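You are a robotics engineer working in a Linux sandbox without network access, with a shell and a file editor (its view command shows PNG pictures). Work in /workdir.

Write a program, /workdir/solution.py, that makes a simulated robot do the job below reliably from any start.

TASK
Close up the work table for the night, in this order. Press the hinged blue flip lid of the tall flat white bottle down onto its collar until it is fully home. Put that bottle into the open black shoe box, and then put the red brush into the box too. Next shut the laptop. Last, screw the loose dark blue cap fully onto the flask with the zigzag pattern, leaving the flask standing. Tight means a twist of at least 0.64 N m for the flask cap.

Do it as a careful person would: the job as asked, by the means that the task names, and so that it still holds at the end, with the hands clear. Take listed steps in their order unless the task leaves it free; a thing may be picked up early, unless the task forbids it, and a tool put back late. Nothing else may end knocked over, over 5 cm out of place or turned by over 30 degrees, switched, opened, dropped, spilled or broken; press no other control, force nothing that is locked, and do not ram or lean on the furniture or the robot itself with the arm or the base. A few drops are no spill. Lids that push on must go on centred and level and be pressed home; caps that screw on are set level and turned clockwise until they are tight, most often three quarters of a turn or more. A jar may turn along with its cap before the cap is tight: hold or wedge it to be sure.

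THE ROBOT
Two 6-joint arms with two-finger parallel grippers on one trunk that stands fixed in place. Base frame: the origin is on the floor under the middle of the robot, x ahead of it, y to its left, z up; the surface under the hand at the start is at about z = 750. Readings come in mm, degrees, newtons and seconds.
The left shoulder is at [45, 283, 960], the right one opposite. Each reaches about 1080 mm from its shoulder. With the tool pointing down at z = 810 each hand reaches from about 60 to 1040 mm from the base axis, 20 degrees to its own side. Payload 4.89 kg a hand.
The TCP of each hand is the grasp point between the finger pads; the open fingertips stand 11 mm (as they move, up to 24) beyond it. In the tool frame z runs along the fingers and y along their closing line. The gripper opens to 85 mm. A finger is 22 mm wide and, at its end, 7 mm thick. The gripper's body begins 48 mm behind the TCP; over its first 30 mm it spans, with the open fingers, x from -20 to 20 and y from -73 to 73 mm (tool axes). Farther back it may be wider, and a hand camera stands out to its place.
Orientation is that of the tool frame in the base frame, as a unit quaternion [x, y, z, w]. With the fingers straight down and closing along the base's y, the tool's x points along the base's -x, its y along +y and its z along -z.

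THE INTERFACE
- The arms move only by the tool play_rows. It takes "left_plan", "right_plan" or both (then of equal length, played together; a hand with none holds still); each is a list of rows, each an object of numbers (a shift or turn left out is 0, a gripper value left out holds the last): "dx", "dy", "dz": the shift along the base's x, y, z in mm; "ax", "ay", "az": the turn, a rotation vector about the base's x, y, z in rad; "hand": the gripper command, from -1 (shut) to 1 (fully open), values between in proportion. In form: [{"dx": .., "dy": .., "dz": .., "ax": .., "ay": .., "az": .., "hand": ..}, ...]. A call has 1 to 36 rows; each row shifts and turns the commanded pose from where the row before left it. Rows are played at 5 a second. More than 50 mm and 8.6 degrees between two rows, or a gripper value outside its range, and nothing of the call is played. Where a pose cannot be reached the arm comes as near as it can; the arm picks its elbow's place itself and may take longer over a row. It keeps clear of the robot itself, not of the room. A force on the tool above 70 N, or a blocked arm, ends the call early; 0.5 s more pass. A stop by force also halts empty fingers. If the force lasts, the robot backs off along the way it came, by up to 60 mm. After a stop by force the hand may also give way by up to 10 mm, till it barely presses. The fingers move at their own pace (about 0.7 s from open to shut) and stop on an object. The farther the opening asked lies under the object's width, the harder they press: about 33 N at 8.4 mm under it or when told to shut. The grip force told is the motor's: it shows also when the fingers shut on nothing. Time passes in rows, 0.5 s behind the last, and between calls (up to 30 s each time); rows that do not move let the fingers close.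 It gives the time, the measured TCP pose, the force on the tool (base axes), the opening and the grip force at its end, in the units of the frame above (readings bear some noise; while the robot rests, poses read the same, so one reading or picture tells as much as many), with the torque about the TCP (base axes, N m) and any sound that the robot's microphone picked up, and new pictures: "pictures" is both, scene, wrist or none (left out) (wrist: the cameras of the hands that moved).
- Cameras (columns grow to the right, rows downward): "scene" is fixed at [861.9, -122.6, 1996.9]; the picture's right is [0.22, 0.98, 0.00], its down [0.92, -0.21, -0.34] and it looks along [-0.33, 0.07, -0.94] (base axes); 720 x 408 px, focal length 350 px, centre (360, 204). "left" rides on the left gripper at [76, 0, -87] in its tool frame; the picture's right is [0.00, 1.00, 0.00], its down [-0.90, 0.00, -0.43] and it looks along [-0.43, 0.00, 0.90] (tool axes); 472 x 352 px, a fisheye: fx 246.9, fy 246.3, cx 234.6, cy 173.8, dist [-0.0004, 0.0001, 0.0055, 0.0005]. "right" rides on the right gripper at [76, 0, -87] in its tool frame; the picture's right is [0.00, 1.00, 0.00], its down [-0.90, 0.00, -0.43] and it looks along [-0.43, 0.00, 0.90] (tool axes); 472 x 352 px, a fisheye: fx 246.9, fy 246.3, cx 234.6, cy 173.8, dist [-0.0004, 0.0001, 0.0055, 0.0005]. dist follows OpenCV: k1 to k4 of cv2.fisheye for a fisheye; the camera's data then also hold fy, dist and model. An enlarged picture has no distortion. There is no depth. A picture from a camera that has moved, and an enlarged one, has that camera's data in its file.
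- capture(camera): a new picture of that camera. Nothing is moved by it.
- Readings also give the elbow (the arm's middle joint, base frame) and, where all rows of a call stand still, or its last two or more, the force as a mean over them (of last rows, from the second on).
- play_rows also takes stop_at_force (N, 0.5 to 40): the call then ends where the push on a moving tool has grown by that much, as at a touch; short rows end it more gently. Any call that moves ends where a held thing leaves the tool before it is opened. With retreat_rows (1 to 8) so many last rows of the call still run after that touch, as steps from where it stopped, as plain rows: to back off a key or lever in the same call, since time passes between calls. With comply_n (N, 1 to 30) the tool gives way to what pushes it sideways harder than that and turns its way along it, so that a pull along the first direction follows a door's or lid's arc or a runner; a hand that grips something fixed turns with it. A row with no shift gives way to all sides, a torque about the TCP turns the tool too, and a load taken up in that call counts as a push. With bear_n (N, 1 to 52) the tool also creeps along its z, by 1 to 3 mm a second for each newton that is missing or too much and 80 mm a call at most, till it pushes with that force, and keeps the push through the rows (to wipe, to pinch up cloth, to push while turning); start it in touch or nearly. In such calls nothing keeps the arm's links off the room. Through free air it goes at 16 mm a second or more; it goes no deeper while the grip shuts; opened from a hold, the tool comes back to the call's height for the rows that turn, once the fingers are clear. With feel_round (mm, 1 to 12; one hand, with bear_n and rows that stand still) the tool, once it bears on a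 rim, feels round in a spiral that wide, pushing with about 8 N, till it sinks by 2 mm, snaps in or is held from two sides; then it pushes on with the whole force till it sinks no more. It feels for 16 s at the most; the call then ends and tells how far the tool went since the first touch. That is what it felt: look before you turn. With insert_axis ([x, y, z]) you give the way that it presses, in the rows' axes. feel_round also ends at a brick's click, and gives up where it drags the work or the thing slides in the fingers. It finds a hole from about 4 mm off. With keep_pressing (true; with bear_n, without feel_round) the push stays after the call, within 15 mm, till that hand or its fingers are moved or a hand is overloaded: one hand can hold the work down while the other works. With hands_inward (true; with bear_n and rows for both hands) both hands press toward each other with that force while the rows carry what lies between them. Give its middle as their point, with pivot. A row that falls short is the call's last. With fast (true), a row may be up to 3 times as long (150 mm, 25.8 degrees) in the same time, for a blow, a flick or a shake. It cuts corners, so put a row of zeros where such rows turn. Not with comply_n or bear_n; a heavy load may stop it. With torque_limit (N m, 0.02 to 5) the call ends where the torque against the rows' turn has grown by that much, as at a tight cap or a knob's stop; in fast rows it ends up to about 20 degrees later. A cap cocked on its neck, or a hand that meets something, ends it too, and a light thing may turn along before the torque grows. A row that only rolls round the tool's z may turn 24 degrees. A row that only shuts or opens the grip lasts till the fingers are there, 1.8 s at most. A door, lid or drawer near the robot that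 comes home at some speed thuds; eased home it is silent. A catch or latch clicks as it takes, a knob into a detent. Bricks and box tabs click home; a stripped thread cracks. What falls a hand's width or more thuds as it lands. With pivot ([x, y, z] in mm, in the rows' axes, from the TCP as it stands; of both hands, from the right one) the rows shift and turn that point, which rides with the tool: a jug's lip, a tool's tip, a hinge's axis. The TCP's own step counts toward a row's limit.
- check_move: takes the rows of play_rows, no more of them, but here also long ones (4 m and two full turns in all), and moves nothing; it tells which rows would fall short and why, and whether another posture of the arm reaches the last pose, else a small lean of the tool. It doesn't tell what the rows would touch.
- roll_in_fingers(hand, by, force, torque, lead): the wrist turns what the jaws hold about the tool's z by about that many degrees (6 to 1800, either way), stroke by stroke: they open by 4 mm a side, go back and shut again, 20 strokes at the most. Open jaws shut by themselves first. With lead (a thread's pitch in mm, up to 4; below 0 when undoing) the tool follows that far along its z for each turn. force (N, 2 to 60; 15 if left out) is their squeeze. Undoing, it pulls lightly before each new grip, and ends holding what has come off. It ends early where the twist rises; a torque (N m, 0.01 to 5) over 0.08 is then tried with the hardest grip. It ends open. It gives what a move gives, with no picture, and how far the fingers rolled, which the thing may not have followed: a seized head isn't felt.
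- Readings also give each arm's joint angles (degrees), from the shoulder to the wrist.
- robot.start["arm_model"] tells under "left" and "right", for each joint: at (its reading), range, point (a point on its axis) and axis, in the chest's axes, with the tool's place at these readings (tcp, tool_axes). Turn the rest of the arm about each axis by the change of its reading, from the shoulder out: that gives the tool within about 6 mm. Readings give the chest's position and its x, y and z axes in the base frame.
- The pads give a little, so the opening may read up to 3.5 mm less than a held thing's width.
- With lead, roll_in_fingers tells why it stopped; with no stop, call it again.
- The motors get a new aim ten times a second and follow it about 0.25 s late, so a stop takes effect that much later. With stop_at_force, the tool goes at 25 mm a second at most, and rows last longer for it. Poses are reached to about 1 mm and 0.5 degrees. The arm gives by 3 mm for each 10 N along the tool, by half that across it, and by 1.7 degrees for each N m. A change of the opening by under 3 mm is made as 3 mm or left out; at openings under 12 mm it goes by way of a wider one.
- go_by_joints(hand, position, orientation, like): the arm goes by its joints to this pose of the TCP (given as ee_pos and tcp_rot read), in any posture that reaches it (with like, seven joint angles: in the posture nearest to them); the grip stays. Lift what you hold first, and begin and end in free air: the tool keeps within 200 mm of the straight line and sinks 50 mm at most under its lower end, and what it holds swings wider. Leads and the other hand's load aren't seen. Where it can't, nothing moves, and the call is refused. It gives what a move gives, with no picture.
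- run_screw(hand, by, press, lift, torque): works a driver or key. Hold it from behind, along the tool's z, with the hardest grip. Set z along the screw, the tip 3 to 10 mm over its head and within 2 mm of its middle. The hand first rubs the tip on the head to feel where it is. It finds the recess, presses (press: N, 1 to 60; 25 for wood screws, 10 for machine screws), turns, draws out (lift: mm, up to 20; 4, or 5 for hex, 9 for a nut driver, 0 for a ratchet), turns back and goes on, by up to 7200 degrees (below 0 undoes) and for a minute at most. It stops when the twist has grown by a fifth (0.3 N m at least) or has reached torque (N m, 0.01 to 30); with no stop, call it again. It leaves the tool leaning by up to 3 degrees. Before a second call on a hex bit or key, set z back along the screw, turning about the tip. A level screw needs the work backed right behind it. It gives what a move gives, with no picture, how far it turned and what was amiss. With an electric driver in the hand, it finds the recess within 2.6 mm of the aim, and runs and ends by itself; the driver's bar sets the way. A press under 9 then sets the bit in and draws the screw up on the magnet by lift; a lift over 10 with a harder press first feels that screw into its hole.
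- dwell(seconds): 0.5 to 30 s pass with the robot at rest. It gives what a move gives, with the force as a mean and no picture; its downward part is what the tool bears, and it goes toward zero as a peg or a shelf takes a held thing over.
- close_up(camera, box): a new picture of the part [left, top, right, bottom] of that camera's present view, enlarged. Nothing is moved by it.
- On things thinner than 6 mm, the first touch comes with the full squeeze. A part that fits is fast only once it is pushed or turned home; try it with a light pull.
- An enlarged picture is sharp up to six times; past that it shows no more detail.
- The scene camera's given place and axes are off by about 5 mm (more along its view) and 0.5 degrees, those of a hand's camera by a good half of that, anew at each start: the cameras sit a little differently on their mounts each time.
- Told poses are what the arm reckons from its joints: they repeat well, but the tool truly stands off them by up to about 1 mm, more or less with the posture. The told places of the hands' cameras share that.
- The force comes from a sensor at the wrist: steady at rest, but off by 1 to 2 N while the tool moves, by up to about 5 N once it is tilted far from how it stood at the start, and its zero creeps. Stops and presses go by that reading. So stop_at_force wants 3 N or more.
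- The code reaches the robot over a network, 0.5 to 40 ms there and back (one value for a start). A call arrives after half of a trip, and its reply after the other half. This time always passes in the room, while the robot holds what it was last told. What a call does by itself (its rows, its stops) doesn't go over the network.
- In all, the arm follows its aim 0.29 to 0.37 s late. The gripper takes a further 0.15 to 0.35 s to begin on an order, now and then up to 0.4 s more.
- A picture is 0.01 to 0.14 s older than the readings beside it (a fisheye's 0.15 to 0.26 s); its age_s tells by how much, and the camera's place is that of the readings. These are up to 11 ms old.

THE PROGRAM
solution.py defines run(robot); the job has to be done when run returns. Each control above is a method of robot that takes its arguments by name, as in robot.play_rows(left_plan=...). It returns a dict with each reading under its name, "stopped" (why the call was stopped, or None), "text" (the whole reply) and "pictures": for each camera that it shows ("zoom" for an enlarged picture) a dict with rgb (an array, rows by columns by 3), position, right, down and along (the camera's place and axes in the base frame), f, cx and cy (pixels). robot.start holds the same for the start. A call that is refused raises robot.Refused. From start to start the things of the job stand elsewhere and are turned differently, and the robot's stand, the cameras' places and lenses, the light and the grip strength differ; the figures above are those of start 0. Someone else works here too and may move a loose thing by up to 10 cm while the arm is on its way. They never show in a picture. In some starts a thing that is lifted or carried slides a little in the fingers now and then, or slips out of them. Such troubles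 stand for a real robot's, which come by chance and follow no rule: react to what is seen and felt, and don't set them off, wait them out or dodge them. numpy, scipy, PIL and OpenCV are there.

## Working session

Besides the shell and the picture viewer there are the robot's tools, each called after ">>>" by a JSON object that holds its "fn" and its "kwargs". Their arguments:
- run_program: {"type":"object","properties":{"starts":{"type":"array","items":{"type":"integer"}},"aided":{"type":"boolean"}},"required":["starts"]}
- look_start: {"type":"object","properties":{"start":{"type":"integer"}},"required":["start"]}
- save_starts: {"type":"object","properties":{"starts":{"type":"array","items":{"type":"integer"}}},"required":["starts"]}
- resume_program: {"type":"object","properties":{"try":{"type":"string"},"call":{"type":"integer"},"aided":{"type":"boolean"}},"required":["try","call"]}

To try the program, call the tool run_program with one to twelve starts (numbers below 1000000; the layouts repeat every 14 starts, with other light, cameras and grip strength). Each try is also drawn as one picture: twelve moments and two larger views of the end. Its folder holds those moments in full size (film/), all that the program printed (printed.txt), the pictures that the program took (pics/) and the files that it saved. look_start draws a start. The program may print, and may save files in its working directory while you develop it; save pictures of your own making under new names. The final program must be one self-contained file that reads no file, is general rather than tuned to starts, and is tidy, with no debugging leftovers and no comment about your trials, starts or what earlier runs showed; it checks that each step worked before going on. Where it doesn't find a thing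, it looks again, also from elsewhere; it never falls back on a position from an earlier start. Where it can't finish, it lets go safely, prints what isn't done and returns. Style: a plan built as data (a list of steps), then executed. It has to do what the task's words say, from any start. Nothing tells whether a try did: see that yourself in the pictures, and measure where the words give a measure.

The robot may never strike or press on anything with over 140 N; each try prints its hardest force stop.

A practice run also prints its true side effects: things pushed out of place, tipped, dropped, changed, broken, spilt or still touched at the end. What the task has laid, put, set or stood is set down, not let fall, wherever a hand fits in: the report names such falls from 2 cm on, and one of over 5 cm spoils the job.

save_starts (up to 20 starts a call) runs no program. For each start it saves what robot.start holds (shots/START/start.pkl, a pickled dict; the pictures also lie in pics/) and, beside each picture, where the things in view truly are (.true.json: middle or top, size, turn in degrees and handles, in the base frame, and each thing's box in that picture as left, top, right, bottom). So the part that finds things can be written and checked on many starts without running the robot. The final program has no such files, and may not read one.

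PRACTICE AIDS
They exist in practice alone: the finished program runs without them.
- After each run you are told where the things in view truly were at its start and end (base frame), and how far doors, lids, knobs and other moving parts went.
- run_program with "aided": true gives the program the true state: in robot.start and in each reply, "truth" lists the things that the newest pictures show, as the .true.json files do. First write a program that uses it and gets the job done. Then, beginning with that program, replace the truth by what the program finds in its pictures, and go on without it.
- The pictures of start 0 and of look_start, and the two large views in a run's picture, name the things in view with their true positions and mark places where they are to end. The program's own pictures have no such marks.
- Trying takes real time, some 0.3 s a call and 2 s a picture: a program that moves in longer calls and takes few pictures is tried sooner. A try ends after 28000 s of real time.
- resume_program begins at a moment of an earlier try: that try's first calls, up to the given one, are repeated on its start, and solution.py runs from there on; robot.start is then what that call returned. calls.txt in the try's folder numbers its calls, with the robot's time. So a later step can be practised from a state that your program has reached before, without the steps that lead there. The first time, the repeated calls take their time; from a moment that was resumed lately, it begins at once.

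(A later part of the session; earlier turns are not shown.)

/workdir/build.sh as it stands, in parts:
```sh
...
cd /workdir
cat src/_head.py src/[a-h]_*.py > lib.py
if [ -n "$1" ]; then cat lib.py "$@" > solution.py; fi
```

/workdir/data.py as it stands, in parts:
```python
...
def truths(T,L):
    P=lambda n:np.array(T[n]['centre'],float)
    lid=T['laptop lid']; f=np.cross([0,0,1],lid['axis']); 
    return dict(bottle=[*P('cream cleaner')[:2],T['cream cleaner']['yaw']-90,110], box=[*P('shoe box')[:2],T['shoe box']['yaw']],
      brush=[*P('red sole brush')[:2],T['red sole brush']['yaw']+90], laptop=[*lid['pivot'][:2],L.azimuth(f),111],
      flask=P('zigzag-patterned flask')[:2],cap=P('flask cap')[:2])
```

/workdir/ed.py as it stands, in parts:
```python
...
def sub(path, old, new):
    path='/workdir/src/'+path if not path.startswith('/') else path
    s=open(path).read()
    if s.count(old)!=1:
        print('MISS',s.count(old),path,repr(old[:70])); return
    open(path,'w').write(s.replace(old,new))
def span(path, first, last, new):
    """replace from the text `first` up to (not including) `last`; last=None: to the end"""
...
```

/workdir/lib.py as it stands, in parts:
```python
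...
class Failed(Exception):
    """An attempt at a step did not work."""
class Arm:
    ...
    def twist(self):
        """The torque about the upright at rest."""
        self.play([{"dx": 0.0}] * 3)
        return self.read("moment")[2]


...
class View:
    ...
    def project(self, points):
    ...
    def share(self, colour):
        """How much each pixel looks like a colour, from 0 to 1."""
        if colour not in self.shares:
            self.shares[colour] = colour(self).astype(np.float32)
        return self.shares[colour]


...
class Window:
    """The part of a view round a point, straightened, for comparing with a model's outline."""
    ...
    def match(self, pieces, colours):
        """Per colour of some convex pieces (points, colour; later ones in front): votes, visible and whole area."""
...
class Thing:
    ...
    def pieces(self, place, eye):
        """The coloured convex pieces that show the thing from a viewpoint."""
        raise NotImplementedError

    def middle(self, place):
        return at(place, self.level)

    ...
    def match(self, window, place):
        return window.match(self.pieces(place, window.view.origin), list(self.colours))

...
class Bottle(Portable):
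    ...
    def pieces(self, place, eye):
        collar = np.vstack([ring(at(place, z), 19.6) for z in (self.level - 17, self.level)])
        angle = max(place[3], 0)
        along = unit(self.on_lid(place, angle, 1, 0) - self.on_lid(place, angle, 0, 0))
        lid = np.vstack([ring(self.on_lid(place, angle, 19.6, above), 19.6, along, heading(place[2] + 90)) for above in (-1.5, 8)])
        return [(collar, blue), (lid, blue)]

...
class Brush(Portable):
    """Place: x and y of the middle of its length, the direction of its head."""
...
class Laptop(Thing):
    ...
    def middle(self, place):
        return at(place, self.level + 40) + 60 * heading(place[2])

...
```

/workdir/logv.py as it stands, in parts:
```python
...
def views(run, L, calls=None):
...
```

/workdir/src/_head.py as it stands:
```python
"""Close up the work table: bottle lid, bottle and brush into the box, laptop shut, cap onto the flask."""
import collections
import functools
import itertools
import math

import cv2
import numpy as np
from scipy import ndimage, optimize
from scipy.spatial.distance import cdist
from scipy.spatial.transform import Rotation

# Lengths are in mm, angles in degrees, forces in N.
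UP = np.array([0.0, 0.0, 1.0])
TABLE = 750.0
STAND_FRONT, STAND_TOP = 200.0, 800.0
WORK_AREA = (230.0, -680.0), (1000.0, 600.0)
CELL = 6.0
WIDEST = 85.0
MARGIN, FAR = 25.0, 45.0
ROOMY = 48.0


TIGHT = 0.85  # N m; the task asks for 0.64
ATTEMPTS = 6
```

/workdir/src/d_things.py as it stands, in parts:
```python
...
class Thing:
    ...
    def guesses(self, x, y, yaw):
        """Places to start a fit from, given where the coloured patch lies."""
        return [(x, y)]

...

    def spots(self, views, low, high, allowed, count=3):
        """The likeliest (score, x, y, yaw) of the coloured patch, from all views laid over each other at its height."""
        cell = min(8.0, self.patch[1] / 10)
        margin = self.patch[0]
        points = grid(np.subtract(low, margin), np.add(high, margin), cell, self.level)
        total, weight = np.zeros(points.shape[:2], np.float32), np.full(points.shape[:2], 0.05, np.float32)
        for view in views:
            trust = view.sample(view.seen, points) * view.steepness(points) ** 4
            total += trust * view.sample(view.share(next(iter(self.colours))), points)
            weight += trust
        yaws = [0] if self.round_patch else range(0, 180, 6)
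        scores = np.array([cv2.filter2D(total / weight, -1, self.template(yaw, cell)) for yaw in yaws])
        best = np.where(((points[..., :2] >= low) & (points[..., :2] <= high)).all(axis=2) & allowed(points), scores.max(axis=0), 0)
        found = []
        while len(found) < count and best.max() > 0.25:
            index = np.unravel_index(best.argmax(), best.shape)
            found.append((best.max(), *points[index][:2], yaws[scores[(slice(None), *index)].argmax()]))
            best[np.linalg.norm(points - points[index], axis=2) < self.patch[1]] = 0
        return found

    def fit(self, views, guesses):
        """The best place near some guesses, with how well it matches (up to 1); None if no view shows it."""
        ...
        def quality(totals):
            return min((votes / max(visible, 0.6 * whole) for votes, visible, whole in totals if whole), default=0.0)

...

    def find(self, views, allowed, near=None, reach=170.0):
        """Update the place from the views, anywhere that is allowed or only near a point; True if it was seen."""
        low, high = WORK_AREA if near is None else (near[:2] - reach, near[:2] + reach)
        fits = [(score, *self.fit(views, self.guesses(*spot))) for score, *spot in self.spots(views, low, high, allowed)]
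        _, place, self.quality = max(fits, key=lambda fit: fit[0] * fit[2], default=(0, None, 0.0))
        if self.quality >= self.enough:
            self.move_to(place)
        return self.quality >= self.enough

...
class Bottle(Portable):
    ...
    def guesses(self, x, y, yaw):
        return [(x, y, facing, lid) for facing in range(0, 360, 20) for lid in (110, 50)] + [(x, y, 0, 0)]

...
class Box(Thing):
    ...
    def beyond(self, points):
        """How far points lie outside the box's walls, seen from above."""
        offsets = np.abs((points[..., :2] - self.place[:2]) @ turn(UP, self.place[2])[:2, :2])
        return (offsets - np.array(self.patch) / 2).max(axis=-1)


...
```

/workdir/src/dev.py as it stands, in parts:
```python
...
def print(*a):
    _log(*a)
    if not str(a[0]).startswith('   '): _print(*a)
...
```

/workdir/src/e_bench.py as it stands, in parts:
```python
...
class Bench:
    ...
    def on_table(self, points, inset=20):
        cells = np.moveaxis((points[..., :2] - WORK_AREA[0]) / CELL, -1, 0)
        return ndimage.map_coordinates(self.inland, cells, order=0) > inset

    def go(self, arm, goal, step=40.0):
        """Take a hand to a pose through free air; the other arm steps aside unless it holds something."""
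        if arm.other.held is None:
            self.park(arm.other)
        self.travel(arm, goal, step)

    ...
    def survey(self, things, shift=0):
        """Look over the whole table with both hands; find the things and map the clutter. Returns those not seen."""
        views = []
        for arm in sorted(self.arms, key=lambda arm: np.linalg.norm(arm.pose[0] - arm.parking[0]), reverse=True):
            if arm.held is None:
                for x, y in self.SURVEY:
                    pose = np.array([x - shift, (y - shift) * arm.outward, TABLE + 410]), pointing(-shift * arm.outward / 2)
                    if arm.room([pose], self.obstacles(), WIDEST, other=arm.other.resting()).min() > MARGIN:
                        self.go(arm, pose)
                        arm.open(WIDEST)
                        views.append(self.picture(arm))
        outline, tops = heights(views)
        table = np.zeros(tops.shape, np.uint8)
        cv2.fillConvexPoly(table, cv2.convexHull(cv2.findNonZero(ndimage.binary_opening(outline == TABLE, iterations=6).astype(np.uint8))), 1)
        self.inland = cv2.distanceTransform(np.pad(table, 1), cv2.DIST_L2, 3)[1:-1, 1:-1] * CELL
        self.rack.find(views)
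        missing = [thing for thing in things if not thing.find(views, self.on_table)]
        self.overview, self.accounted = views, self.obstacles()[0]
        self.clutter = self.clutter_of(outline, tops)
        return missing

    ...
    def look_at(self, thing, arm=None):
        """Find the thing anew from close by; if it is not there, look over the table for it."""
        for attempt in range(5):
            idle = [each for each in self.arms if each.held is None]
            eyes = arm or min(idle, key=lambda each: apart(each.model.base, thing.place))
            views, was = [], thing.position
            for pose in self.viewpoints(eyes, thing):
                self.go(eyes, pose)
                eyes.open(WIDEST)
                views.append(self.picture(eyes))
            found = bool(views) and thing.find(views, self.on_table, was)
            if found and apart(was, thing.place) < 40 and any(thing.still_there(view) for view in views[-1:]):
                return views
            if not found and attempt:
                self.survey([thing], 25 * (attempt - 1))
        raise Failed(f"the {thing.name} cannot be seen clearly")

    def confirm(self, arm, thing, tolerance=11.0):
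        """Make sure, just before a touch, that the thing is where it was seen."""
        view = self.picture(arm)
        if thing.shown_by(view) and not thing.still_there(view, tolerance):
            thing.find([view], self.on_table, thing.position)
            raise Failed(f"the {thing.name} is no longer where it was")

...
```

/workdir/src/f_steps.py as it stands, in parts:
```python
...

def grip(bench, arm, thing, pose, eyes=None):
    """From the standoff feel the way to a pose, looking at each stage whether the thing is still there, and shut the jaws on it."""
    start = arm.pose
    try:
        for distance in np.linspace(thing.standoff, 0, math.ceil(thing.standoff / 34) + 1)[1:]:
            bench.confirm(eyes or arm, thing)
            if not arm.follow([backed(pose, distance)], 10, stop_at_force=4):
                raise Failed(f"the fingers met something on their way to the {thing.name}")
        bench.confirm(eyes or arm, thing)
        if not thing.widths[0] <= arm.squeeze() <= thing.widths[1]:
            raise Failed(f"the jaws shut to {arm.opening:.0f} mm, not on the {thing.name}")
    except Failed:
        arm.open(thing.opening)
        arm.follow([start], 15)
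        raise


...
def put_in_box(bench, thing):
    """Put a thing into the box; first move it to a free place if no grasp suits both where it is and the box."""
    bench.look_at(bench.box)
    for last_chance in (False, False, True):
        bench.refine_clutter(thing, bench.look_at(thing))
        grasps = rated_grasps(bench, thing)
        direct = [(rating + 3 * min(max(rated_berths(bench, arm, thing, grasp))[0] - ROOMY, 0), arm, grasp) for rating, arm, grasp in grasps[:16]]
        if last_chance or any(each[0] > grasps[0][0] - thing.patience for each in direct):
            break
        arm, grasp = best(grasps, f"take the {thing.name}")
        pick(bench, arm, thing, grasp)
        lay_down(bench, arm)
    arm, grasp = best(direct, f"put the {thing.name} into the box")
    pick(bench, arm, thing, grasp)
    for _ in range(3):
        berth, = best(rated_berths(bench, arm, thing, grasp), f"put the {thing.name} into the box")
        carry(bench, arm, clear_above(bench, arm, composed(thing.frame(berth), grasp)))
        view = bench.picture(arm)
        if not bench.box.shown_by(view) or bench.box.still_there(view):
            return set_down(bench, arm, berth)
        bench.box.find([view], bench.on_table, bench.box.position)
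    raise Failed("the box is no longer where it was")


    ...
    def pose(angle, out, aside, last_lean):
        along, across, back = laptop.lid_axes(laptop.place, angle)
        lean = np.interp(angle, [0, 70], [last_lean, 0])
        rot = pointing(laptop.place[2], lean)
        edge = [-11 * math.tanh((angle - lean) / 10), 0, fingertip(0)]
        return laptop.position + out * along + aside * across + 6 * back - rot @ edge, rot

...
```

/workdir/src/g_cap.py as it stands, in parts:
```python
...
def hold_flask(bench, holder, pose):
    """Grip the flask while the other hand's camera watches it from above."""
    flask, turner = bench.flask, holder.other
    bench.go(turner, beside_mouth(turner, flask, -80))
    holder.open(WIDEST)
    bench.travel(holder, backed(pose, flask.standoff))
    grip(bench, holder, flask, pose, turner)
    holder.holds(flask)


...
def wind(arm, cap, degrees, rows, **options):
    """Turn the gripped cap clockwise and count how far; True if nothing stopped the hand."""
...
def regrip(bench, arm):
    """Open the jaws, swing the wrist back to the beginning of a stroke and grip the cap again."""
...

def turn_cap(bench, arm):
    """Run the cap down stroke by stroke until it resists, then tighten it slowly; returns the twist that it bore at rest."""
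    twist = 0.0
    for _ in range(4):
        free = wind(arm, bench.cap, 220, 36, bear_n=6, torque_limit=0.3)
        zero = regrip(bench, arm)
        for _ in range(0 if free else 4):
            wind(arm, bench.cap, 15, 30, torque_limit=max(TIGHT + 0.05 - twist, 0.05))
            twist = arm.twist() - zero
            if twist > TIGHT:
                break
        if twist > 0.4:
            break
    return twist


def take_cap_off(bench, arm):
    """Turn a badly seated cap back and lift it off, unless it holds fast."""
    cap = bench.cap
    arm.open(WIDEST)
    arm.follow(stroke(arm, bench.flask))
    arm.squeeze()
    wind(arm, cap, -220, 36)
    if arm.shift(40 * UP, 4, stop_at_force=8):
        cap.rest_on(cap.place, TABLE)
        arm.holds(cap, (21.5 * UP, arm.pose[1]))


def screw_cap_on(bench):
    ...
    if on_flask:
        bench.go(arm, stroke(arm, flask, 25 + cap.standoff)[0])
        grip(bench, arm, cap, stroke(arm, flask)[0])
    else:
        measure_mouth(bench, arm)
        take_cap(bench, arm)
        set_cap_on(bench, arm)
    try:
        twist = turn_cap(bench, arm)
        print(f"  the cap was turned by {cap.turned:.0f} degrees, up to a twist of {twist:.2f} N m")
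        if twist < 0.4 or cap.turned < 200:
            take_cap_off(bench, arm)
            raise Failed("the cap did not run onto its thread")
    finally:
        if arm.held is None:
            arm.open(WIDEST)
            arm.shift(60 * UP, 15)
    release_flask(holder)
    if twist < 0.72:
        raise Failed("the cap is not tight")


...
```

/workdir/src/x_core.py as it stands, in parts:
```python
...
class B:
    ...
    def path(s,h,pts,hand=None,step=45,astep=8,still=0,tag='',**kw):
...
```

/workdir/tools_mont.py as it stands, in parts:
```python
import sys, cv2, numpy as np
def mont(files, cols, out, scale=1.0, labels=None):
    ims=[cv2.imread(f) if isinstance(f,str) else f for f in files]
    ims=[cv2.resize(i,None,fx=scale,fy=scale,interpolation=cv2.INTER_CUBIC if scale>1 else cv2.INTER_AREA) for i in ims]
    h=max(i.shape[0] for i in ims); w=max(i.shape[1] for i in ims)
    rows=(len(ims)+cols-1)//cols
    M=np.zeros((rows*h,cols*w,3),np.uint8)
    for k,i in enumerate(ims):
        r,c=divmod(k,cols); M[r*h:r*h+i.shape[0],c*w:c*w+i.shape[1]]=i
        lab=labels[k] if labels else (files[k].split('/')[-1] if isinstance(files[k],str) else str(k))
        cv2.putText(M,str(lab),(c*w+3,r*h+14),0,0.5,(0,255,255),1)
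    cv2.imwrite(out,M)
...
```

```bash
cd /workdir; for s in 2 6; do grep -A7 "take the brush" runs/019_start$s/dev.txt | cut -c1-150 | head -9; done; echo; sed -n '/^3\./,$p' runs/019_start7/dev.txt | cut -c1-170 | head -24; echo; sed -n '/^6\./,$p' runs/019_start3/dev.txt | cut -c1-190 | head -70
```

```text
    [best] take the brush: 7 of 40/40 ['left'] [-13]
    [still 146] brush True q0.36
    [still 149] brush False q0.00
    [find 149] brush 1v False q-0.08 [678.   9. 169.] 
  the brush is no longer where it was
    [find 160] box 3v True q0.73 [508. 306.  34.] err [-0.8  0.1 -0.2]
    [find 169] brush 3v True q0.82 [677.   8. 169.] err [ 1.1 -0.9  0.5]
    [best] take the brush: 6 of 40/40 ['left'] [-13]
    [still 179] brush True q0.36
    [best] take the brush: -24 of 36/36 ['left'] [-13]
    [still 155] brush False q0.00
    [find 155] brush 1v False q-0.30 [676. -42. 168.] 
  the brush is no longer where it was
    [find 166] box 3v True q0.73 [596. 355.  89.] err [ 0.  -0.4 -0.5]
    [find 176] brush 3v True q0.90 [676. -42. 168.] err [ 0.5 -1.2  0.4]
    [best] take the brush: -24 of 36/36 ['left'] [-13]
    [still 190] brush False q0.00
    [find 190] brush 1v False q-0.40 [676. -42. 168.] 

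3. put the bottle into the box
    [find 71] box 3v True q0.98 [397. 340. 136.] err [-1.3  1.9  0.4]
    [find 80] bottle 3v True q0.91 [339.  95.   4.   0.] err [0.2 1.3 0.8 0. ]
    [best] put the bottle into the box: 61 of 13/16 ['left'] [45]
      [hold 97 t=150.1] bottle tcp [340.  90. 895.] w 45.2 g 31.8 F [-0.3, 0.5, -8.9] M [0.09, 0.05, -0.06] in hand [-21.   0.  27.] tilt 1
      [hold 98 t=151.4] bottle tcp [339.  90. 940.] w 45.2 g 30.6 F [-0.5, 0.2, -9.7] M [0.19, 0.04, -0.08] in hand [-20.   0.  27.] tilt 1
    [best] put the bottle into the box: 55 of 3/8 [] []
      [hold 99 t=157.6] bottle tcp [ 328.  413. 1033.] w 45.2 g 30.8 F [-0.9, 0.2, -8.2] M [-0.1, -0.01, 0.01] in hand [-26.  -0.  32.] tilt 0
      [hold 102 t=162.6] bottle tcp [328. 412. 950.] w 45.2 g 30.5 F [-1.3, 0.3, -8.0] M [-0.1, -0.08, 0.03] in hand [-26.   0.  32.] tilt 0
      [hold 103 t=167.2] bottle tcp [328. 412. 898.] w 45.2 g 30.6 F [-0.9, -0.3, -8.0] M [-0.05, -0.04, -0.05] in hand [-27.  -0.  31.] tilt 0
      [call 103 t=167.2] stopped in row 20 (left hand): the force on the tool changed by as much as was asked; the commanded pose now l 
      [hold 104 t=168.5] bottle tcp [328. 413. 898.] w 63.6 g 0.1 F [-0.8, -0.4, -1.3] M [-0.06, -0.01, -0.05] in hand [-26.  -1.  32.] tilt 0
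    [find 115] bottle 3v False q0.00 [324. 409. 136.   0.] 
    [find 124] bottle 3v False q0.00 [324. 409. 136.   0.] 
    [find 155] bottle 10v False q0.00 [324. 409. 136.   0.] 
    [find 165] bottle 3v False q0.00 [324. 409. 136.   0.] 
    [find 196] bottle 10v False q0.00 [324. 409. 136.   0.] 
    [find 206] bottle 3v False q0.00 [324. 409. 136.   0.] 
    [find 237] bottle 10v False q0.00 [324. 409. 136.   0.] 
    [find 247] bottle 3v False q0.00 [324. 409. 136.   0.] 
    [find 278] bottle 10v False q0.00 [324. 409. 136.   0.] 
  the bottle cannot be seen clearly
    [find 288] box 3v True q0.74 [397. 339. 137.] err [-0.8  1.2  0.7]
    [find 297] bottle 3v False q0.00 [324. 409. 136.   0.] 

6. screw the cap onto the flask
    [find 241] cap 3v True q0.75 [ 450. -350.] err [ 0.1 -0. ]
    [find 250] flask 3v True q0.81 [ 345. -115.] err [-0.1  0.2]
    [best] hold the flask and turn the cap: 131 of 36/144 ['left'] [-60]
    [best] take the cap: 58 of 18/24 [] [0]
      [hold 292 t=538.5] cap tcp [ 450. -350.  781.] w 64.9 g 24.5 F [-0.2, 0.0, -0.3] M [0.01, -0.03, -0.01] in hand [-1. -0. 10.] tilt 1
      [hold 293 t=539.5] cap tcp [ 450. -350.  807.] w 64.9 g 24.7 F [-0.4, -0.1, -0.4] M [0.01, -0.06, -0.02] in hand [-1. -1. 10.] tilt 0
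      [hold 294 t=543.7] cap tcp [ 414. -220. 1010.] w 12.9 g 1.8 F [0.0, -0.5, 0.2] M [0.06, -0.01, -0.01] in hand [ 38.  16. 249.] tilt 0
      [call 294 t=543.7] stopped in row 17 (right hand): the held thing left the tool; the commanded pose is now the measured one ['heard: thud']
  the cap slipped out of the fingers
      [hold 295 t=544.9] flask tcp [ 343. -114.  861.] w 85.1 g 0.0 F [0.0, -1.0, -2.2] M [0.04, -0.26, 0.17] in hand [ 8. -1.  8.] tilt 0
      [hold 296 t=547.4] flask tcp [237. -75. 926.] w 85.1 g 0.1 F [0.4, -1.1, -3.2] M [0.02, -0.37, 0.14] in hand [  8.  -1. 137.] tilt 0
    [find 307] cap 3v True q0.75 [ 428. -257.] err [-0.6  1. ]
    [find 316] flask 3v True q0.82 [ 345. -115.] err [0.3 0.2]
    [best] hold the flask and turn the cap: 130 of 36/144 ['left'] [-60]
    [best] take the cap: 58 of 16/24 [] [0]
      [hold 358 t=643.9] cap tcp [ 428. -257.  781.] w 65.1 g 24.7 F [0.3, 0.2, -0.1] M [-0.02, 0.06, 0.0] in hand [ 1. -1.  9.] tilt 1
      [hold 359 t=645.0] cap tcp [ 428. -257.  806.] w 65.1 g 24.9 F [0.0, 0.3, 0.1] M [-0.04, -0.01, -0.01] in hand [ 1. -0.  9.] tilt 0
      [hold 360 t=649.3] cap tcp [ 345. -115. 1012.] w 65.1 g 24.6 F [0.0, 0.0, -0.2] M [0.02, -0.01, 0.0] in hand [ 1. -0. 10.] tilt 0
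      [hold 361 t=650.4] cap tcp [ 345. -114.  998.] w 65.1 g 24.6 F [0.7, 0.2, 0.0] M [-0.03, 0.1, 0.02] in hand [ 1.  0. 10.] tilt 0
      [hold 362 t=651.2] cap tcp [ 345. -114.  999.] w 65.1 g 24.8 F [0.2, 0.2, 0.1] M [0.0, 0.02, -0.01] in hand [ 1.  0. 10.] tilt 0
      [hold 363 t=652.1] cap tcp [ 345. -114.  998.] w 65.1 g 25.2 F [0.4, 0.1, 0.1] M [-0.01, 0.05, 0.0] in hand [ 1.  0. 10.] tilt 0
      [hold 364 t=655.2] cap tcp [ 345. -114.  976.] w 65.1 g 24.3 F [-0.4, 0.1, 0.9] M [-0.06, 0.08, -0.01] in hand [ 1. -0. 10.] tilt 0
      [call 364 t=655.2] stopped in row 13 (right hand): the force on the tool changed by as much as was asked; the commanded pose now  
   touched True [-0.4 -0.1 25.5] [-0.4, 0.1, 0.9]
      [truth 365] flask cap [346.0, -115.0, 966.0] -> [345.0, -114.0, 963.0] yaw 130.0->-90.0 tilt 0
   wind 219 [ 0.1 -0.5 23. ] [1.2, -1.7, 5.4] [-0.04, 0.0, 0.06]
      [truth 370] flask cap [346.0, -114.0, 963.0] -> [345.0, -114.0, 962.0] yaw -89.0->150.0 tilt 0
      [call 370 t=680.3] stopped in row 22 (right hand): the torque grew by the amount asked; the commanded pose is now the measured on 
   wind 340 [ 0.7  0.4 22.4] [-0.6, 0.5, 0.9] [0.06, 0.02, -0.51]
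      [truth 375] zigzag-patterned flask [346.0, -114.0, 850.0] -> [345.0, -113.0, 850.0] yaw -173.0->178.0 tilt 0
      [truth 375] flask cap [346.0, -114.0, 962.0] -> [345.0, -114.0, 962.0] yaw 149.0->135.0 tilt 0
   wind 354 [-0.3  0.1 25.5] [-1.5, 0.0, 3.2] [0.0, -0.06, 0.42]
      [truth 377] zigzag-patterned flask [345.0, -113.0, 850.0] -> [345.0, -114.0, 850.0] yaw 177.0->173.0 tilt 0
      [truth 377] flask cap [345.0, -114.0, 962.0] -> [345.0, -114.0, 962.0] yaw 135.0->128.0 tilt 0
      [call 377 t=704.4] stopped in row 17 (right hand): the torque grew by the amount asked; the commanded pose is now the measured on 
   wind 362 [-0.7 -0.  25.4] [-0.4, 0.0, -0.2] [0.04, -0.01, 0.03]
      [truth 379] flask cap [345.0, -114.0, 962.0] -> [344.0, -114.0, 962.0] yaw 128.0->125.0 tilt 0
      [call 379 t=709.6] stopped in row 12 (right hand): the torque grew by the amount asked; the commanded pose is now the measured on 
   wind 365 [-0.8 -0.1 25.4] [0.8, -0.1, 0.0] [0.07, 0.04, -0.08]
      [truth 381] flask cap [344.0, -114.0, 962.0] -> [344.0, -114.0, 962.0] yaw 125.0->121.0 tilt 0
      [call 381 t=715.1] stopped in row 13 (right hand): the torque grew by the amount asked; the commanded pose is now the measured on 
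   wind 368 [-1.2 -0.1 25.4] [0.8, 0.5, 0.4] [-0.01, 0.04, -0.02]
      [call 383 t=717.2] stopped in row 2 (right hand): the torque grew by the amount asked; the commanded pose is now the measured one 
   wind 371 [-1.8 -0.2 25.2] [0.6, -0.3, 0.5] [0.04, 0.0, -0.56]
      [truth 388] zigzag-patterned flask [344.0, -114.0, 850.0] -> [343.0, -113.0, 850.0] yaw 170.0->167.0 tilt 0
      [truth 388] flask cap [344.0, -113.0, 962.0] -> [344.0, -113.0, 962.0] yaw 119.0->116.0 tilt 0
      [call 388 t=727.4] stopped in row 11 (right hand): the torque grew by the amount asked; the commanded pose is now the measured on 
   wind 374 [-0.8  0.3 25.5] [0.2, -0.2, 0.0] [0.0, -0.03, 0.02]
      [call 390 t=731.6] stopped in row 8 (right hand): the torque grew by the amount asked; the commanded pose is now the measured one 
   wind 375 [-1.  -0.  25.6] [-0.2, -0.3, 0.3] [0.09, -0.05, 0.05]
      [call 392 t=735.6] stopped in row 8 (right hand): the torque grew by the amount asked; the commanded pose is now the measured one 
   wind 377 [-1.8 -0.1 25.7] [0.5, -0.1, 0.3] [0.08, 0.01, 0.08]
      [call 394 t=739.7] stopped in row 8 (right hand): the torque grew by the amount asked; the commanded pose is now the measured one 
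   wind 379 [-2.3 -0.3 25.7] [-0.4, -0.5, 0.4] [0.03, 0.02, 0.1]
      [call 396 t=741.8] stopped in row 2 (right hand): the torque grew by the amount asked; the commanded pose is now the measured one 
   wind 380 [-2.5 -0.7 25.6] [0.4, -0.7, 0.9] [-0.03, 0.03, -0.34]
      [truth 400] flask cap [342.0, -114.0, 962.0] -> [342.0, -112.0, 962.0] yaw 109.0->110.0 tilt 0
      [call 401 t=750.2] stopped in row 8 (right hand): the torque grew by the amount asked; the commanded pose is now the measured one 
   wind 382 [-0.7 -0.2 25.3] [-0.3, -0.6, -0.1] [0.05, -0.06, 0.04]
      [call 403 t=754.0] stopped in row 7 (right hand): the torque grew by the amount asked; the commanded pose is now the measured one 
   wind 384 [-1.2 -0.4 25.3] [0.0, -0.7, 0.3] [0.05, -0.05, 0.05]
      [call 405 t=757.9] stopped in row 7 (right hand): the torque grew by the amount asked; the commanded pose is now the measured one 
   wind 385 [-1.6 -0.6 25.2] [-0.1, 0.1, 0.3] [0.02, -0.06, 0.01]
      [call 407 t=761.7] stopped in row 7 (right hand): the torque grew by the amount asked; the commanded pose is now the measured one 
   wind 387 [-2.  -0.7 25.2] [0.0, -0.6, 0.4] [0.04, -0.05, 0.06]
  the cap was turned by 387 degrees, up to a twist of 0.02 N m
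      [truth 411] zigzag-patterned flask [340.0, -113.0, 850.0] -> [342.0, -113.0, 850.0] yaw 155.0->155.0 tilt 1
      [truth 411] flask cap [340.0, -113.0, 962.0] -> [343.0, -112.0, 962.0] yaw 103.0->104.0 tilt 1
      [truth 412] zigzag-patterned flask [342.0, -113.0, 850.0] -> [345.0, -117.0, 850.0] yaw 155.0->-173.0 tilt 1
```

```bash
cd /workdir && cat > tmp/t34.py <<'E'
import sys; sys.path.insert(0,'.')
import lib as L, logv, numpy as np, cv2, data
from tools_mont import mont
ims=[]
for run,calls in (('019_start2',(143,146,149)),('019_start6',(152,155))):
  for v in logv.views(run,L,calls):
    b=L.Brush(); b.place=np.array(data.truths(v.T,L)['brush'])
    im=v.raw.copy()
    for pts,c in b.pieces(b.place,v.origin):
        cv2.polylines(im,[cv2.convexHull(v.project(pts).astype(np.int32))],True,(0,255,0),1)
    ims.append(im[:,:,::-1]); ims.append(np.dstack([v.share(L.red)*255,v.seen*100,v.share(L.dark)*255]).astype(np.uint8)[:,:,::-1].copy())
    w=L.Window(v,b.middle(b.place),b.extent); print(v.n,b.match(w,b.place).round().tolist())
cv2.imwrite('tmp/m.png',cv2.resize(np.vstack([np.hstack(ims[0::2]),np.hstack(ims[1::2])]),None,fx=0.65,fy=0.65,interpolation=cv2.INTER_AREA))
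E
python3 tmp/t34.py
```

```text
143 [[2035.0, 2227.0, 2227.0], [98.0, 135.0, 135.0]]
146 [[2028.0, 2325.0, 2325.0], [54.0, 88.0, 88.0]]
149 [[1683.0, 2344.0, 2344.0], [-3.0, 39.0, 39.0]]
152 [[2043.0, 2321.0, 2321.0], [33.0, 83.0, 83.0]]
155 [[1657.0, 2310.0, 2311.0], [-13.0, 33.0, 33.0]]
```

View /workdir/tmp/m.png

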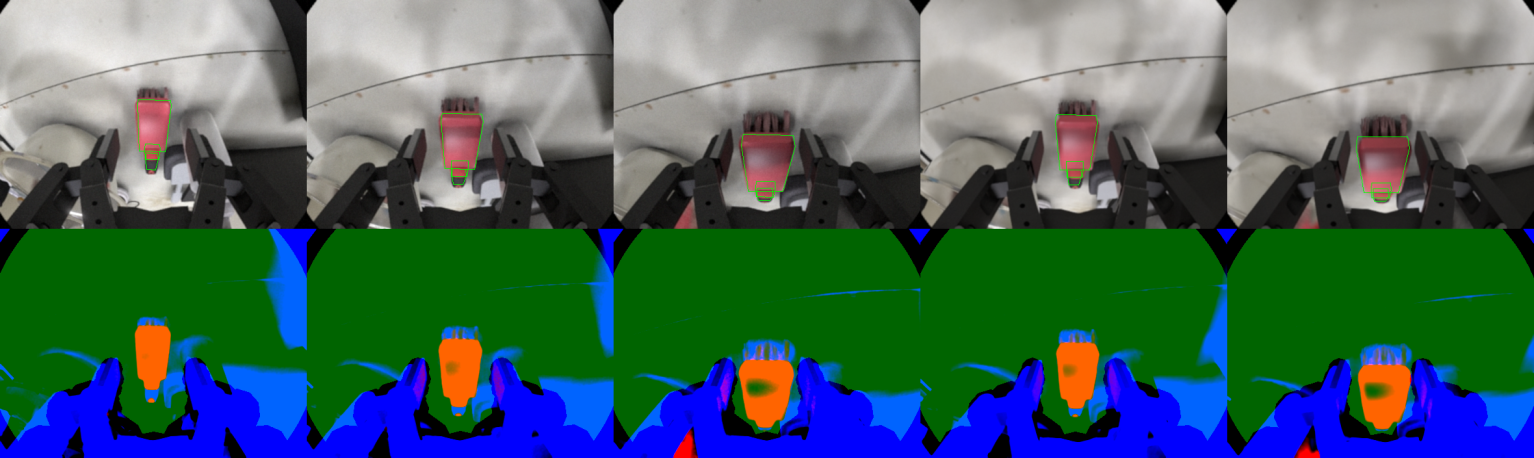

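```bash
cd /workdir && python3 - <<'E'
from ed import *
p='d_things.py'
sub(p,'in totals if whole), default=0.0)','in totals if whole > 0.08 * totals[0][2]), default=0.0)')
sub(p,'''    def find(self, views, allowed, near=None, reach=170.0):
        """Update the place from the views, anywhere that is allowed or only near a point; True if it was seen."""
        low, high = WORK_AREA if near is None else (near[:2] - reach, near[:2] + reach)
        fits = [(score, *self.fit(views, self.guesses(*spot))) for score, *spot in self.spots(views, low, high, allowed)]''',
'''    def find(self, views, region=None):
        """Update the place from the views, within a region or else near the last place; True if it was seen."""
        low, high = WORK_AREA if region else (self.place[:2] - 170, self.place[:2] + 170)
        fits = [(score, *self.fit(views, self.guesses(*spot))) for score, *spot in self.spots(views, low, high, region)]''')
sub(p,'low, high, allowed, count=3','low, high, region, count=3')
sub(p,'''        best = np.where(((points[..., :2] >= low) & (points[..., :2] <= high)).all(axis=2) & allowed(points), scores.max(axis=0), 0)''',
'''        inside = region(points) if region else ((points[..., :2] >= low) & (points[..., :2] <= high)).all(axis=2)
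        best = np.where(inside, scores.max(axis=0), 0)''')
p='e_bench.py'
sub(p,'thing.find(views, self.on_table, was)','thing.find(views)')
sub(p,'thing.find([view], self.on_table, thing.position)','thing.find([view])')
sub(p,'thing.find(views, self.on_table)','thing.find(views, self.on_table_or_box)')
sub(p,'''    def go(self''','''    def on_table_or_box(self, points):
        return self.on_table(points) | (self.box.place is not None and self.box.beyond(points) < 0)

    def go(self''')
p='f_steps.py'
sub(p,'bench.box.find([view], bench.on_table, bench.box.position)','bench.box.find([view])')
sub(p,'def grip(bench, arm, thing, pose, eyes=None):','def grip(bench, arm, thing, pose, eyes=None, sign=None):')
sub(p,'''            bench.confirm(eyes or arm, thing)
            if''','''            bench.confirm(eyes or arm, sign or thing)
            if''')
sub(p,'''        bench.confirm(eyes or arm, thing)
        if not thing''','''        bench.confirm(eyes or arm, sign or thing)
        if not thing''')
p='g_cap.py'
sub(p,'grip(bench, holder, flask, pose, turner)','grip(bench, holder, flask, pose, turner, bench.cap if bench.cap.floor > TABLE else flask)')
span(p,'def turn_cap','def take_cap_off','''def turn_cap(bench, arm):
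    """Run the cap down stroke by stroke until it resists, then turn it slowly; returns whether it resisted, and whether it is tight."""
    cap, resisted = bench.cap, False
    for _ in range(5):
        free = wind(arm, cap, 220, 36, bear_n=6, torque_limit=0.3)
        resisted = resisted or not free
        zero = regrip(bench, arm)
        for _ in range(0 if free else 4):
            wind(arm, cap, 18, 30, torque_limit=max(TIGHT - (arm.twist() - zero), 0.1))
            if "torque" in (bench.rig.state["stopped"] or ""):
                return True, True
        if cap.turned > 600 and not resisted:
            break
    return resisted, False


''')
sub(p,'''        twist = turn_cap(bench, arm)
        print(f"  the cap was turned by {cap.turned:.0f} degrees, up to a twist of {twist:.2f} N m")
        if twist < 0.4 or cap.turned < 200:''','''        resisted, tight = turn_cap(bench, arm)
        if not resisted or cap.turned < 200:''')
sub(p,'''    if twist < 0.72:
        raise Failed("the cap is not tight")
''','''    if not tight:
        raise Failed("the cap is not tight")
    print(f"  the cap met a twist of {TIGHT} N m after {cap.turned:.0f} degrees")
''')
sub('_head.py','TIGHT = 0.85','TIGHT = 0.9')
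E
./build.sh src/dev.py; cat > tmp/dv.sh <<'E'
#!/bin/bash
# dv.sh RUN_START FROM TO : filtered dev log
sed -n "/^${2:-1}\./,/^${3:-9}\./p" /workdir/runs/$1/dev.txt | grep -v "force on the tool changed" | sed 's/the commanded pose.*one//; s/ M \[[^]]*\]//; s/^ *//' | cut -c1-${W:-160}
E
chmod +x tmp/dv.sh
```

```text
(no output)
```

>>> {"fn": "run_program", "kwargs": {"starts": [2,4,6,7,11], "aided": true}}

```text
start 2: the program ran to its end; ended at 529 s after 316 calls; force stops 0; side effects: none; picture: runs/020_start2/film.png
truly, at the start (base frame, mm): cream cleaner flip lid middle [496.0, -111.0, 974.0], turned to 110.0 degrees (shut 0.0, open 150.0); cream cleaner middle [488.0, -140.0, 853.0], turned -15.0 degrees; shoe box middle [509.0, 306.0, 808.0], turned -146.0 degrees; red sole brush middle [676.0, 9.0, 770.0], turned 78.0 degrees; laptop lid middle [728.0, 268.0, 866.0], turned to 111.0 degrees (shut 0.0, open 111.0); zigzag-patterned flask middle [412.0, -243.0, 850.0], turned -95.0 degrees; foam cleaner pump middle [646.0, 77.0, 908.0], slid to -0.0 (shut 0.0, open 13.0); pump collar middle [650.0, 79.0, 823.0], turned -60.0 degrees; foam cleaner bottle middle [650.0, 79.0, 812.0], turned -60.0 degrees; laptop grave key middle [784.0, 115.0, 765.0], slid to -0.0 (shut 0.0, open 2.0); laptop one key middle [789.0, 134.0, 765.0], slid to -0.0 (shut 0.0, open 2.0); long-handled scouring brush middle [832.0, 38.0, 767.0], turned 83.0 degrees; laptop two key middle [794.0, 152.0, 765.0], slid to -0.0 (shut 0.0, open 2.0)
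truly, at the end (base frame, mm): cream cleaner flip lid middle [424.0, 252.0, 964.0], turned to -0.0 degrees (shut 0.0, open 150.0); cream cleaner middle [424.0, 252.0, 857.0], turned 126.0 degrees; shoe box middle [509.0, 306.0, 808.0], turned -146.0 degrees; red sole brush middle [676.0, 9.0, 770.0], turned 78.0 degrees; laptop lid middle [728.0, 268.0, 866.0], turned to 111.0 degrees (shut 0.0, open 111.0); zigzag-patterned flask middle [412.0, -243.0, 850.0], turned -95.0 degrees
truly, parts that move: cream cleaner flip lid turns from 0 (shut) to 150 (open) degrees: 110 at the start, -0 to 110 on the way, -0 at the end; laptop lid turns from 0 (shut) to 111 (open) degrees: 111 at the start, 111 to 111 on the way, 111 at the end; foam cleaner pump slides from 0 (shut) to 13 (open) mm: -0 at the start, -0 to -0 on the way, -0 at the end; laptop grave key slides from 0 (shut) to 2 (open) mm: -0 at the start, -0 to -0 on the way, -0 at the end; laptop one key slides from 0 (shut) to 2 (open) mm: -0 at the start, -0 to -0 on the way, -0 at the end; laptop two key slides from 0 (shut) to 2 (open) mm: -0 at the start, -0 to -0 on the way, -0 at the end; laptop three key slides from 0 (shut) to 2 (open) mm: -0 at the start, -0 to -0 on the way, -0 at the end; laptop tab key slides from 0 (shut) to 2 (open) mm: -0 at the start, -0 to -0 on the way, -0 at the end
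1. find the things on the table
2. press the bottle's flip lid home
  the flip lid was pressed down to +0.3 mm from home
3. put the bottle into the box
4. put the brush into the box
  the brush is no longer where it was
  the brush is no longer where it was
  the brush is no longer where it was
  the brush is no longer where it was
  the brush is no longer where it was
  the brush is no longer where it was
Not done: put the brush into the box; shut the laptop; screw the cap onto the flask

start 4: the program ran to its end; ended at 514 s after 313 calls; force stops 0; side effects: none; picture: runs/020_start4/film.png
truly, at the start (base frame, mm): cream cleaner flip lid middle [431.0, 110.0, 974.0], turned to 110.0 degrees (shut 0.0, open 150.0); cream cleaner middle [431.0, 79.0, 853.0], turned -1.0 degrees; shoe box middle [429.0, 289.0, 808.0], turned 103.0 degrees; red sole brush middle [676.0, 59.0, 770.0], turned 79.0 degrees; laptop lid middle [727.0, 318.0, 866.0], turned to 111.0 degrees (shut 0.0, open 111.0); zigzag-patterned flask middle [436.0, -89.0, 850.0], turned -26.0 degrees; foam cleaner pump middle [646.0, 127.0, 908.0], slid to -0.0 (shut 0.0, open 13.0); pump collar middle [650.0, 129.0, 823.0], turned -60.0 degrees; foam cleaner bottle middle [650.0, 129.0, 812.0], turned -60.0 degrees
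truly, at the end (base frame, mm): cream cleaner flip lid middle [406.0, 387.0, 964.0], turned to -0.0 degrees (shut 0.0, open 150.0); cream cleaner middle [406.0, 387.0, 857.0], turned 13.0 degrees; shoe box middle [429.0, 289.0, 808.0], turned 103.0 degrees; red sole brush middle [676.0, 59.0, 770.0], turned 79.0 degrees; laptop lid middle [727.0, 318.0, 866.0], turned to 111.0 degrees (shut 0.0, open 111.0); zigzag-patterned flask middle [436.0, -89.0, 850.0], turned -26.0 degrees
truly, parts that move: cream cleaner flip lid turns from 0 (shut) to 150 (open) degrees: 110 at the start, -0 to 110 on the way, -0 at the end; laptop lid turns from 0 (shut) to 111 (open) degrees: 111 at the start, 111 to 111 on the way, 111 at the end; foam cleaner pump slides from 0 (shut) to 13 (open) mm: -0 at the start, -0 to -0 on the way, -0 at the end; tongue of the black right trainer turns from 0 (shut) to 50 (open) degrees: -0 at the start, -0 to -0 on the way, -0 at the end; tongue of the black left trainer turns from 0 (shut) to 50 (open) degrees: -0 at the start, -0 to -0 on the way, -0 at the end; laptop esc key slides from 0 (shut) to 2 (open) mm: -0 at the start, -0 to -0 on the way, -0 at the end; laptop f one key slides from 0 (shut) to 2 (open) mm: -0 at the start, -0 to -0 on the way, -0 at the end; laptop grave key slides from 0 (shut) to 2 (open) mm: -0 at the start, -0 to -0 on the way, -0 at the end
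1. find the things on the table
2. press the bottle's flip lid home
  the flip lid was pressed down to +0.0 mm from home
3. put the bottle into the box
4. put the brush into the box
  the brush is no longer where it was
  the brush is no longer where it was
  the brush is no longer where it was
  the brush is no longer where it was
  the brush is no longer where it was
  the brush is no longer where it was
Not done: put the brush into the box; shut the laptop; screw the cap onto the flask

start 6: the program ran to its end; ended at 647 s after 332 calls; force stops 0; side effects: none; picture: runs/020_start6/film.png
truly, at the start (base frame, mm): cream cleaner flip lid middle [504.0, -11.0, 974.0], turned to 110.0 degrees (shut 0.0, open 150.0); cream cleaner middle [534.0, -11.0, 853.0], turned 90.0 degrees; shoe box middle [596.0, 355.0, 808.0], turned 90.0 degrees; red sole brush middle [676.0, -41.0, 770.0], turned 78.0 degrees; laptop lid middle [728.0, 218.0, 866.0], turned to 111.0 degrees (shut 0.0, open 111.0); zigzag-patterned flask middle [392.0, -107.0, 850.0], turned -31.0 degrees; foam cleaner pump middle [646.0, 27.0, 908.0], slid to -0.0 (shut 0.0, open 13.0); pump collar middle [650.0, 29.0, 823.0], turned -60.0 degrees; steel bowl middle [687.0, -194.0, 798.0], turned 90.0 degrees
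truly, at the end (base frame, mm): cream cleaner flip lid middle [599.0, 456.0, 964.0], turned to -0.0 degrees (shut 0.0, open 150.0); cream cleaner middle [599.0, 456.0, 857.0], turned -2.0 degrees; shoe box middle [596.0, 355.0, 808.0], turned 90.0 degrees; red sole brush middle [676.0, -41.0, 770.0], turned 78.0 degrees; laptop lid middle [728.0, 218.0, 866.0], turned to 111.0 degrees (shut 0.0, open 111.0); zigzag-patterned flask middle [392.0, -107.0, 850.0], turned -31.0 degrees
truly, parts that move: cream cleaner flip lid turns from 0 (shut) to 150 (open) degrees: 110 at the start, -0 to 110 on the way, -0 at the end; laptop lid turns from 0 (shut) to 111 (open) degrees: 111 at the start, 111 to 111 on the way, 111 at the end; foam cleaner pump slides from 0 (shut) to 13 (open) mm: -0 at the start, -0 to -0 on the way, -0 at the end; tongue of the black right trainer turns from 0 (shut) to 50 (open) degrees: -0 at the start, -0 to -0 on the way, -0 at the end; laptop grave key slides from 0 (shut) to 2 (open) mm: -0 at the start, -0 to -0 on the way, -0 at the end; laptop tab key slides from 0 (shut) to 2 (open) mm: -0 at the start, -0 to -0 on the way, -0 at the end; tongue of the black left trainer turns from 0 (shut) to 50 (open) degrees: -0 at the start, -0 to -0 on the way, -0 at the end; laptop one key slides from 0 (shut) to 2 (open) mm: -0 at the start, -0 to -0 on the way, -0 at the end
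1. find the things on the table
2. press the bottle's flip lid home
  the flip lid was pressed down to +0.5 mm from home
3. put the bottle into the box
4. put the brush into the box
  the brush is no longer where it was
  the brush is no longer where it was
  the brush is no longer where it was
  the brush is no longer where it was
  the brush is no longer where it was
  the brush is no longer where it was
Not done: put the brush into the box; shut the laptop; screw the cap onto the flask

start 7: the program ran to its end; ended at 636 s after 352 calls; force stops 0; side effects: none; picture: runs/020_start7/film.png
truly, at the start (base frame, mm): cream cleaner flip lid middle [309.0, 92.0, 974.0], turned to 110.0 degrees (shut 0.0, open 150.0); cream cleaner middle [339.0, 94.0, 853.0], turned 93.0 degrees; shoe box middle [398.0, 338.0, 808.0], turned -44.0 degrees; red sole brush middle [676.0, 9.0, 770.0], turned 78.0 degrees; laptop lid middle [728.0, 268.0, 866.0], turned to 111.0 degrees (shut 0.0, open 111.0); zigzag-patterned flask middle [470.0, -91.0, 850.0], turned -54.0 degrees; foam cleaner pump middle [646.0, 77.0, 908.0], slid to -0.0 (shut 0.0, open 13.0); steel bowl middle [687.0, -144.0, 798.0], turned 90.0 degrees; pump collar middle [650.0, 79.0, 823.0], turned -60.0 degrees
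truly, at the end (base frame, mm): cream cleaner flip lid middle [326.0, 410.0, 964.0], turned to -0.0 degrees (shut 0.0, open 150.0); cream cleaner middle [326.0, 409.0, 857.0], turned -134.0 degrees; shoe box middle [398.0, 338.0, 808.0], turned -44.0 degrees; red sole brush middle [434.0, 313.0, 774.0], turned -133.0 degrees; laptop lid middle [873.0, 228.0, 771.0], turned to -0.0 degrees (shut 0.0, open 111.0); zigzag-patterned flask middle [470.0, -91.0, 850.0], turned -54.0 degrees
truly, parts that move: cream cleaner flip lid turns from 0 (shut) to 150 (open) degrees: 110 at the start, -0 to 110 on the way, -0 at the end; laptop lid turns from 0 (shut) to 111 (open) degrees: 111 at the start, -0 to 111 on the way, -0 at the end; foam cleaner pump slides from 0 (shut) to 13 (open) mm: -0 at the start, -0 to -0 on the way, -0 at the end; tongue of the black right trainer turns from 0 (shut) to 50 (open) degrees: -0 at the start, -0 to -0 on the way, -0 at the end; tongue of the black left trainer turns from 0 (shut) to 50 (open) degrees: -0 at the start, -0 to -0 on the way, -0 at the end; laptop esc key slides from 0 (shut) to 2 (open) mm: -0 at the start, -0 to -0 on the way, -0 at the end; laptop f one key slides from 0 (shut) to 2 (open) mm: -0 at the start, -0 to -0 on the way, -0 at the end; laptop f two key slides from 0 (shut) to 2 (open) mm: -0 at the start, -0 to -0 on the way, -0 at the end
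1. find the things on the table
2. press the bottle's flip lid home
  the flip lid was pressed down to -0.2 mm from home
3. put the bottle into the box
4. put the brush into the box
  the brush is no longer where it was
5. shut the laptop
  the laptop's lid was pressed down to +1.5 mm from shut
6. screw the cap onto the flask
  the cap met a twist of 0.9 N m after 349 degrees
7. take the hands clear
Done.

start 11: the program ran to its end; ended at 527 s after 316 calls; force stops 0; side effects: none; picture: runs/020_start11/film.png
truly, at the start (base frame, mm): cream cleaner flip lid middle [481.0, -114.0, 974.0], turned to 110.0 degrees (shut 0.0, open 150.0); cream cleaner middle [463.0, -139.0, 853.0], turned -36.0 degrees; shoe box middle [497.0, 350.0, 808.0], turned -56.0 degrees; red sole brush middle [618.0, 124.0, 770.0], turned 97.0 degrees; laptop lid middle [778.0, 218.0, 866.0], turned to 111.0 degrees (shut 0.0, open 111.0); zigzag-patterned flask middle [467.0, -489.0, 850.0], turned -102.0 degrees; foam cleaner pump middle [696.0, 27.0, 908.0], slid to -0.0 (shut 0.0, open 13.0); pump collar middle [700.0, 29.0, 823.0], turned -60.0 degrees; foam cleaner bottle middle [700.0, 29.0, 812.0], turned -60.0 degrees
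truly, at the end (base frame, mm): cream cleaner flip lid middle [553.0, 267.0, 964.0], turned to -0.0 degrees (shut 0.0, open 150.0); cream cleaner middle [553.0, 267.0, 857.0], turned 35.0 degrees; shoe box middle [497.0, 350.0, 808.0], turned -56.0 degrees; red sole brush middle [618.0, 124.0, 770.0], turned 97.0 degrees; laptop lid middle [778.0, 218.0, 866.0], turned to 111.0 degrees (shut 0.0, open 111.0); zigzag-patterned flask middle [467.0, -489.0, 850.0], turned -102.0 degrees
truly, parts that move: cream cleaner flip lid turns from 0 (shut) to 150 (open) degrees: 110 at the start, -0 to 110 on the way, -0 at the end; laptop lid turns from 0 (shut) to 111 (open) degrees: 111 at the start, 111 to 111 on the way, 111 at the end; foam cleaner pump slides from 0 (shut) to 13 (open) mm: -0 at the start, -0 to -0 on the way, -0 at the end; laptop tab key slides from 0 (shut) to 2 (open) mm: -0 at the start, -0 to -0 on the way, -0 at the end; laptop caps key slides from 0 (shut) to 2 (open) mm: -0 at the start, -0 to -0 on the way, -0 at the end; laptop shift key slides from 0 (shut) to 2 (open) mm: -0 at the start, -0 to -0 on the way, -0 at the end; laptop ctrl key slides from 0 (shut) to 2 (open) mm: -0 at the start, -0 to -0 on the way, -0 at the end; laptop space key slides from 0 (shut) to 2 (open) mm: -0 at the start, -0 to -0 on the way, -0 at the end
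1. find the things on the table
2. press the bottle's flip lid home
  the flip lid was pressed down to +0.0 mm from home
3. put the bottle into the box
4. put the brush into the box
  the brush is no longer where it was
  the brush is no longer where it was
  the brush is no longer where it was
  the brush is no longer where it was
  the brush is no longer where it was
  the brush is no longer where it was
Not done: put the brush into the box; shut the laptop; screw the cap onto the flask
```

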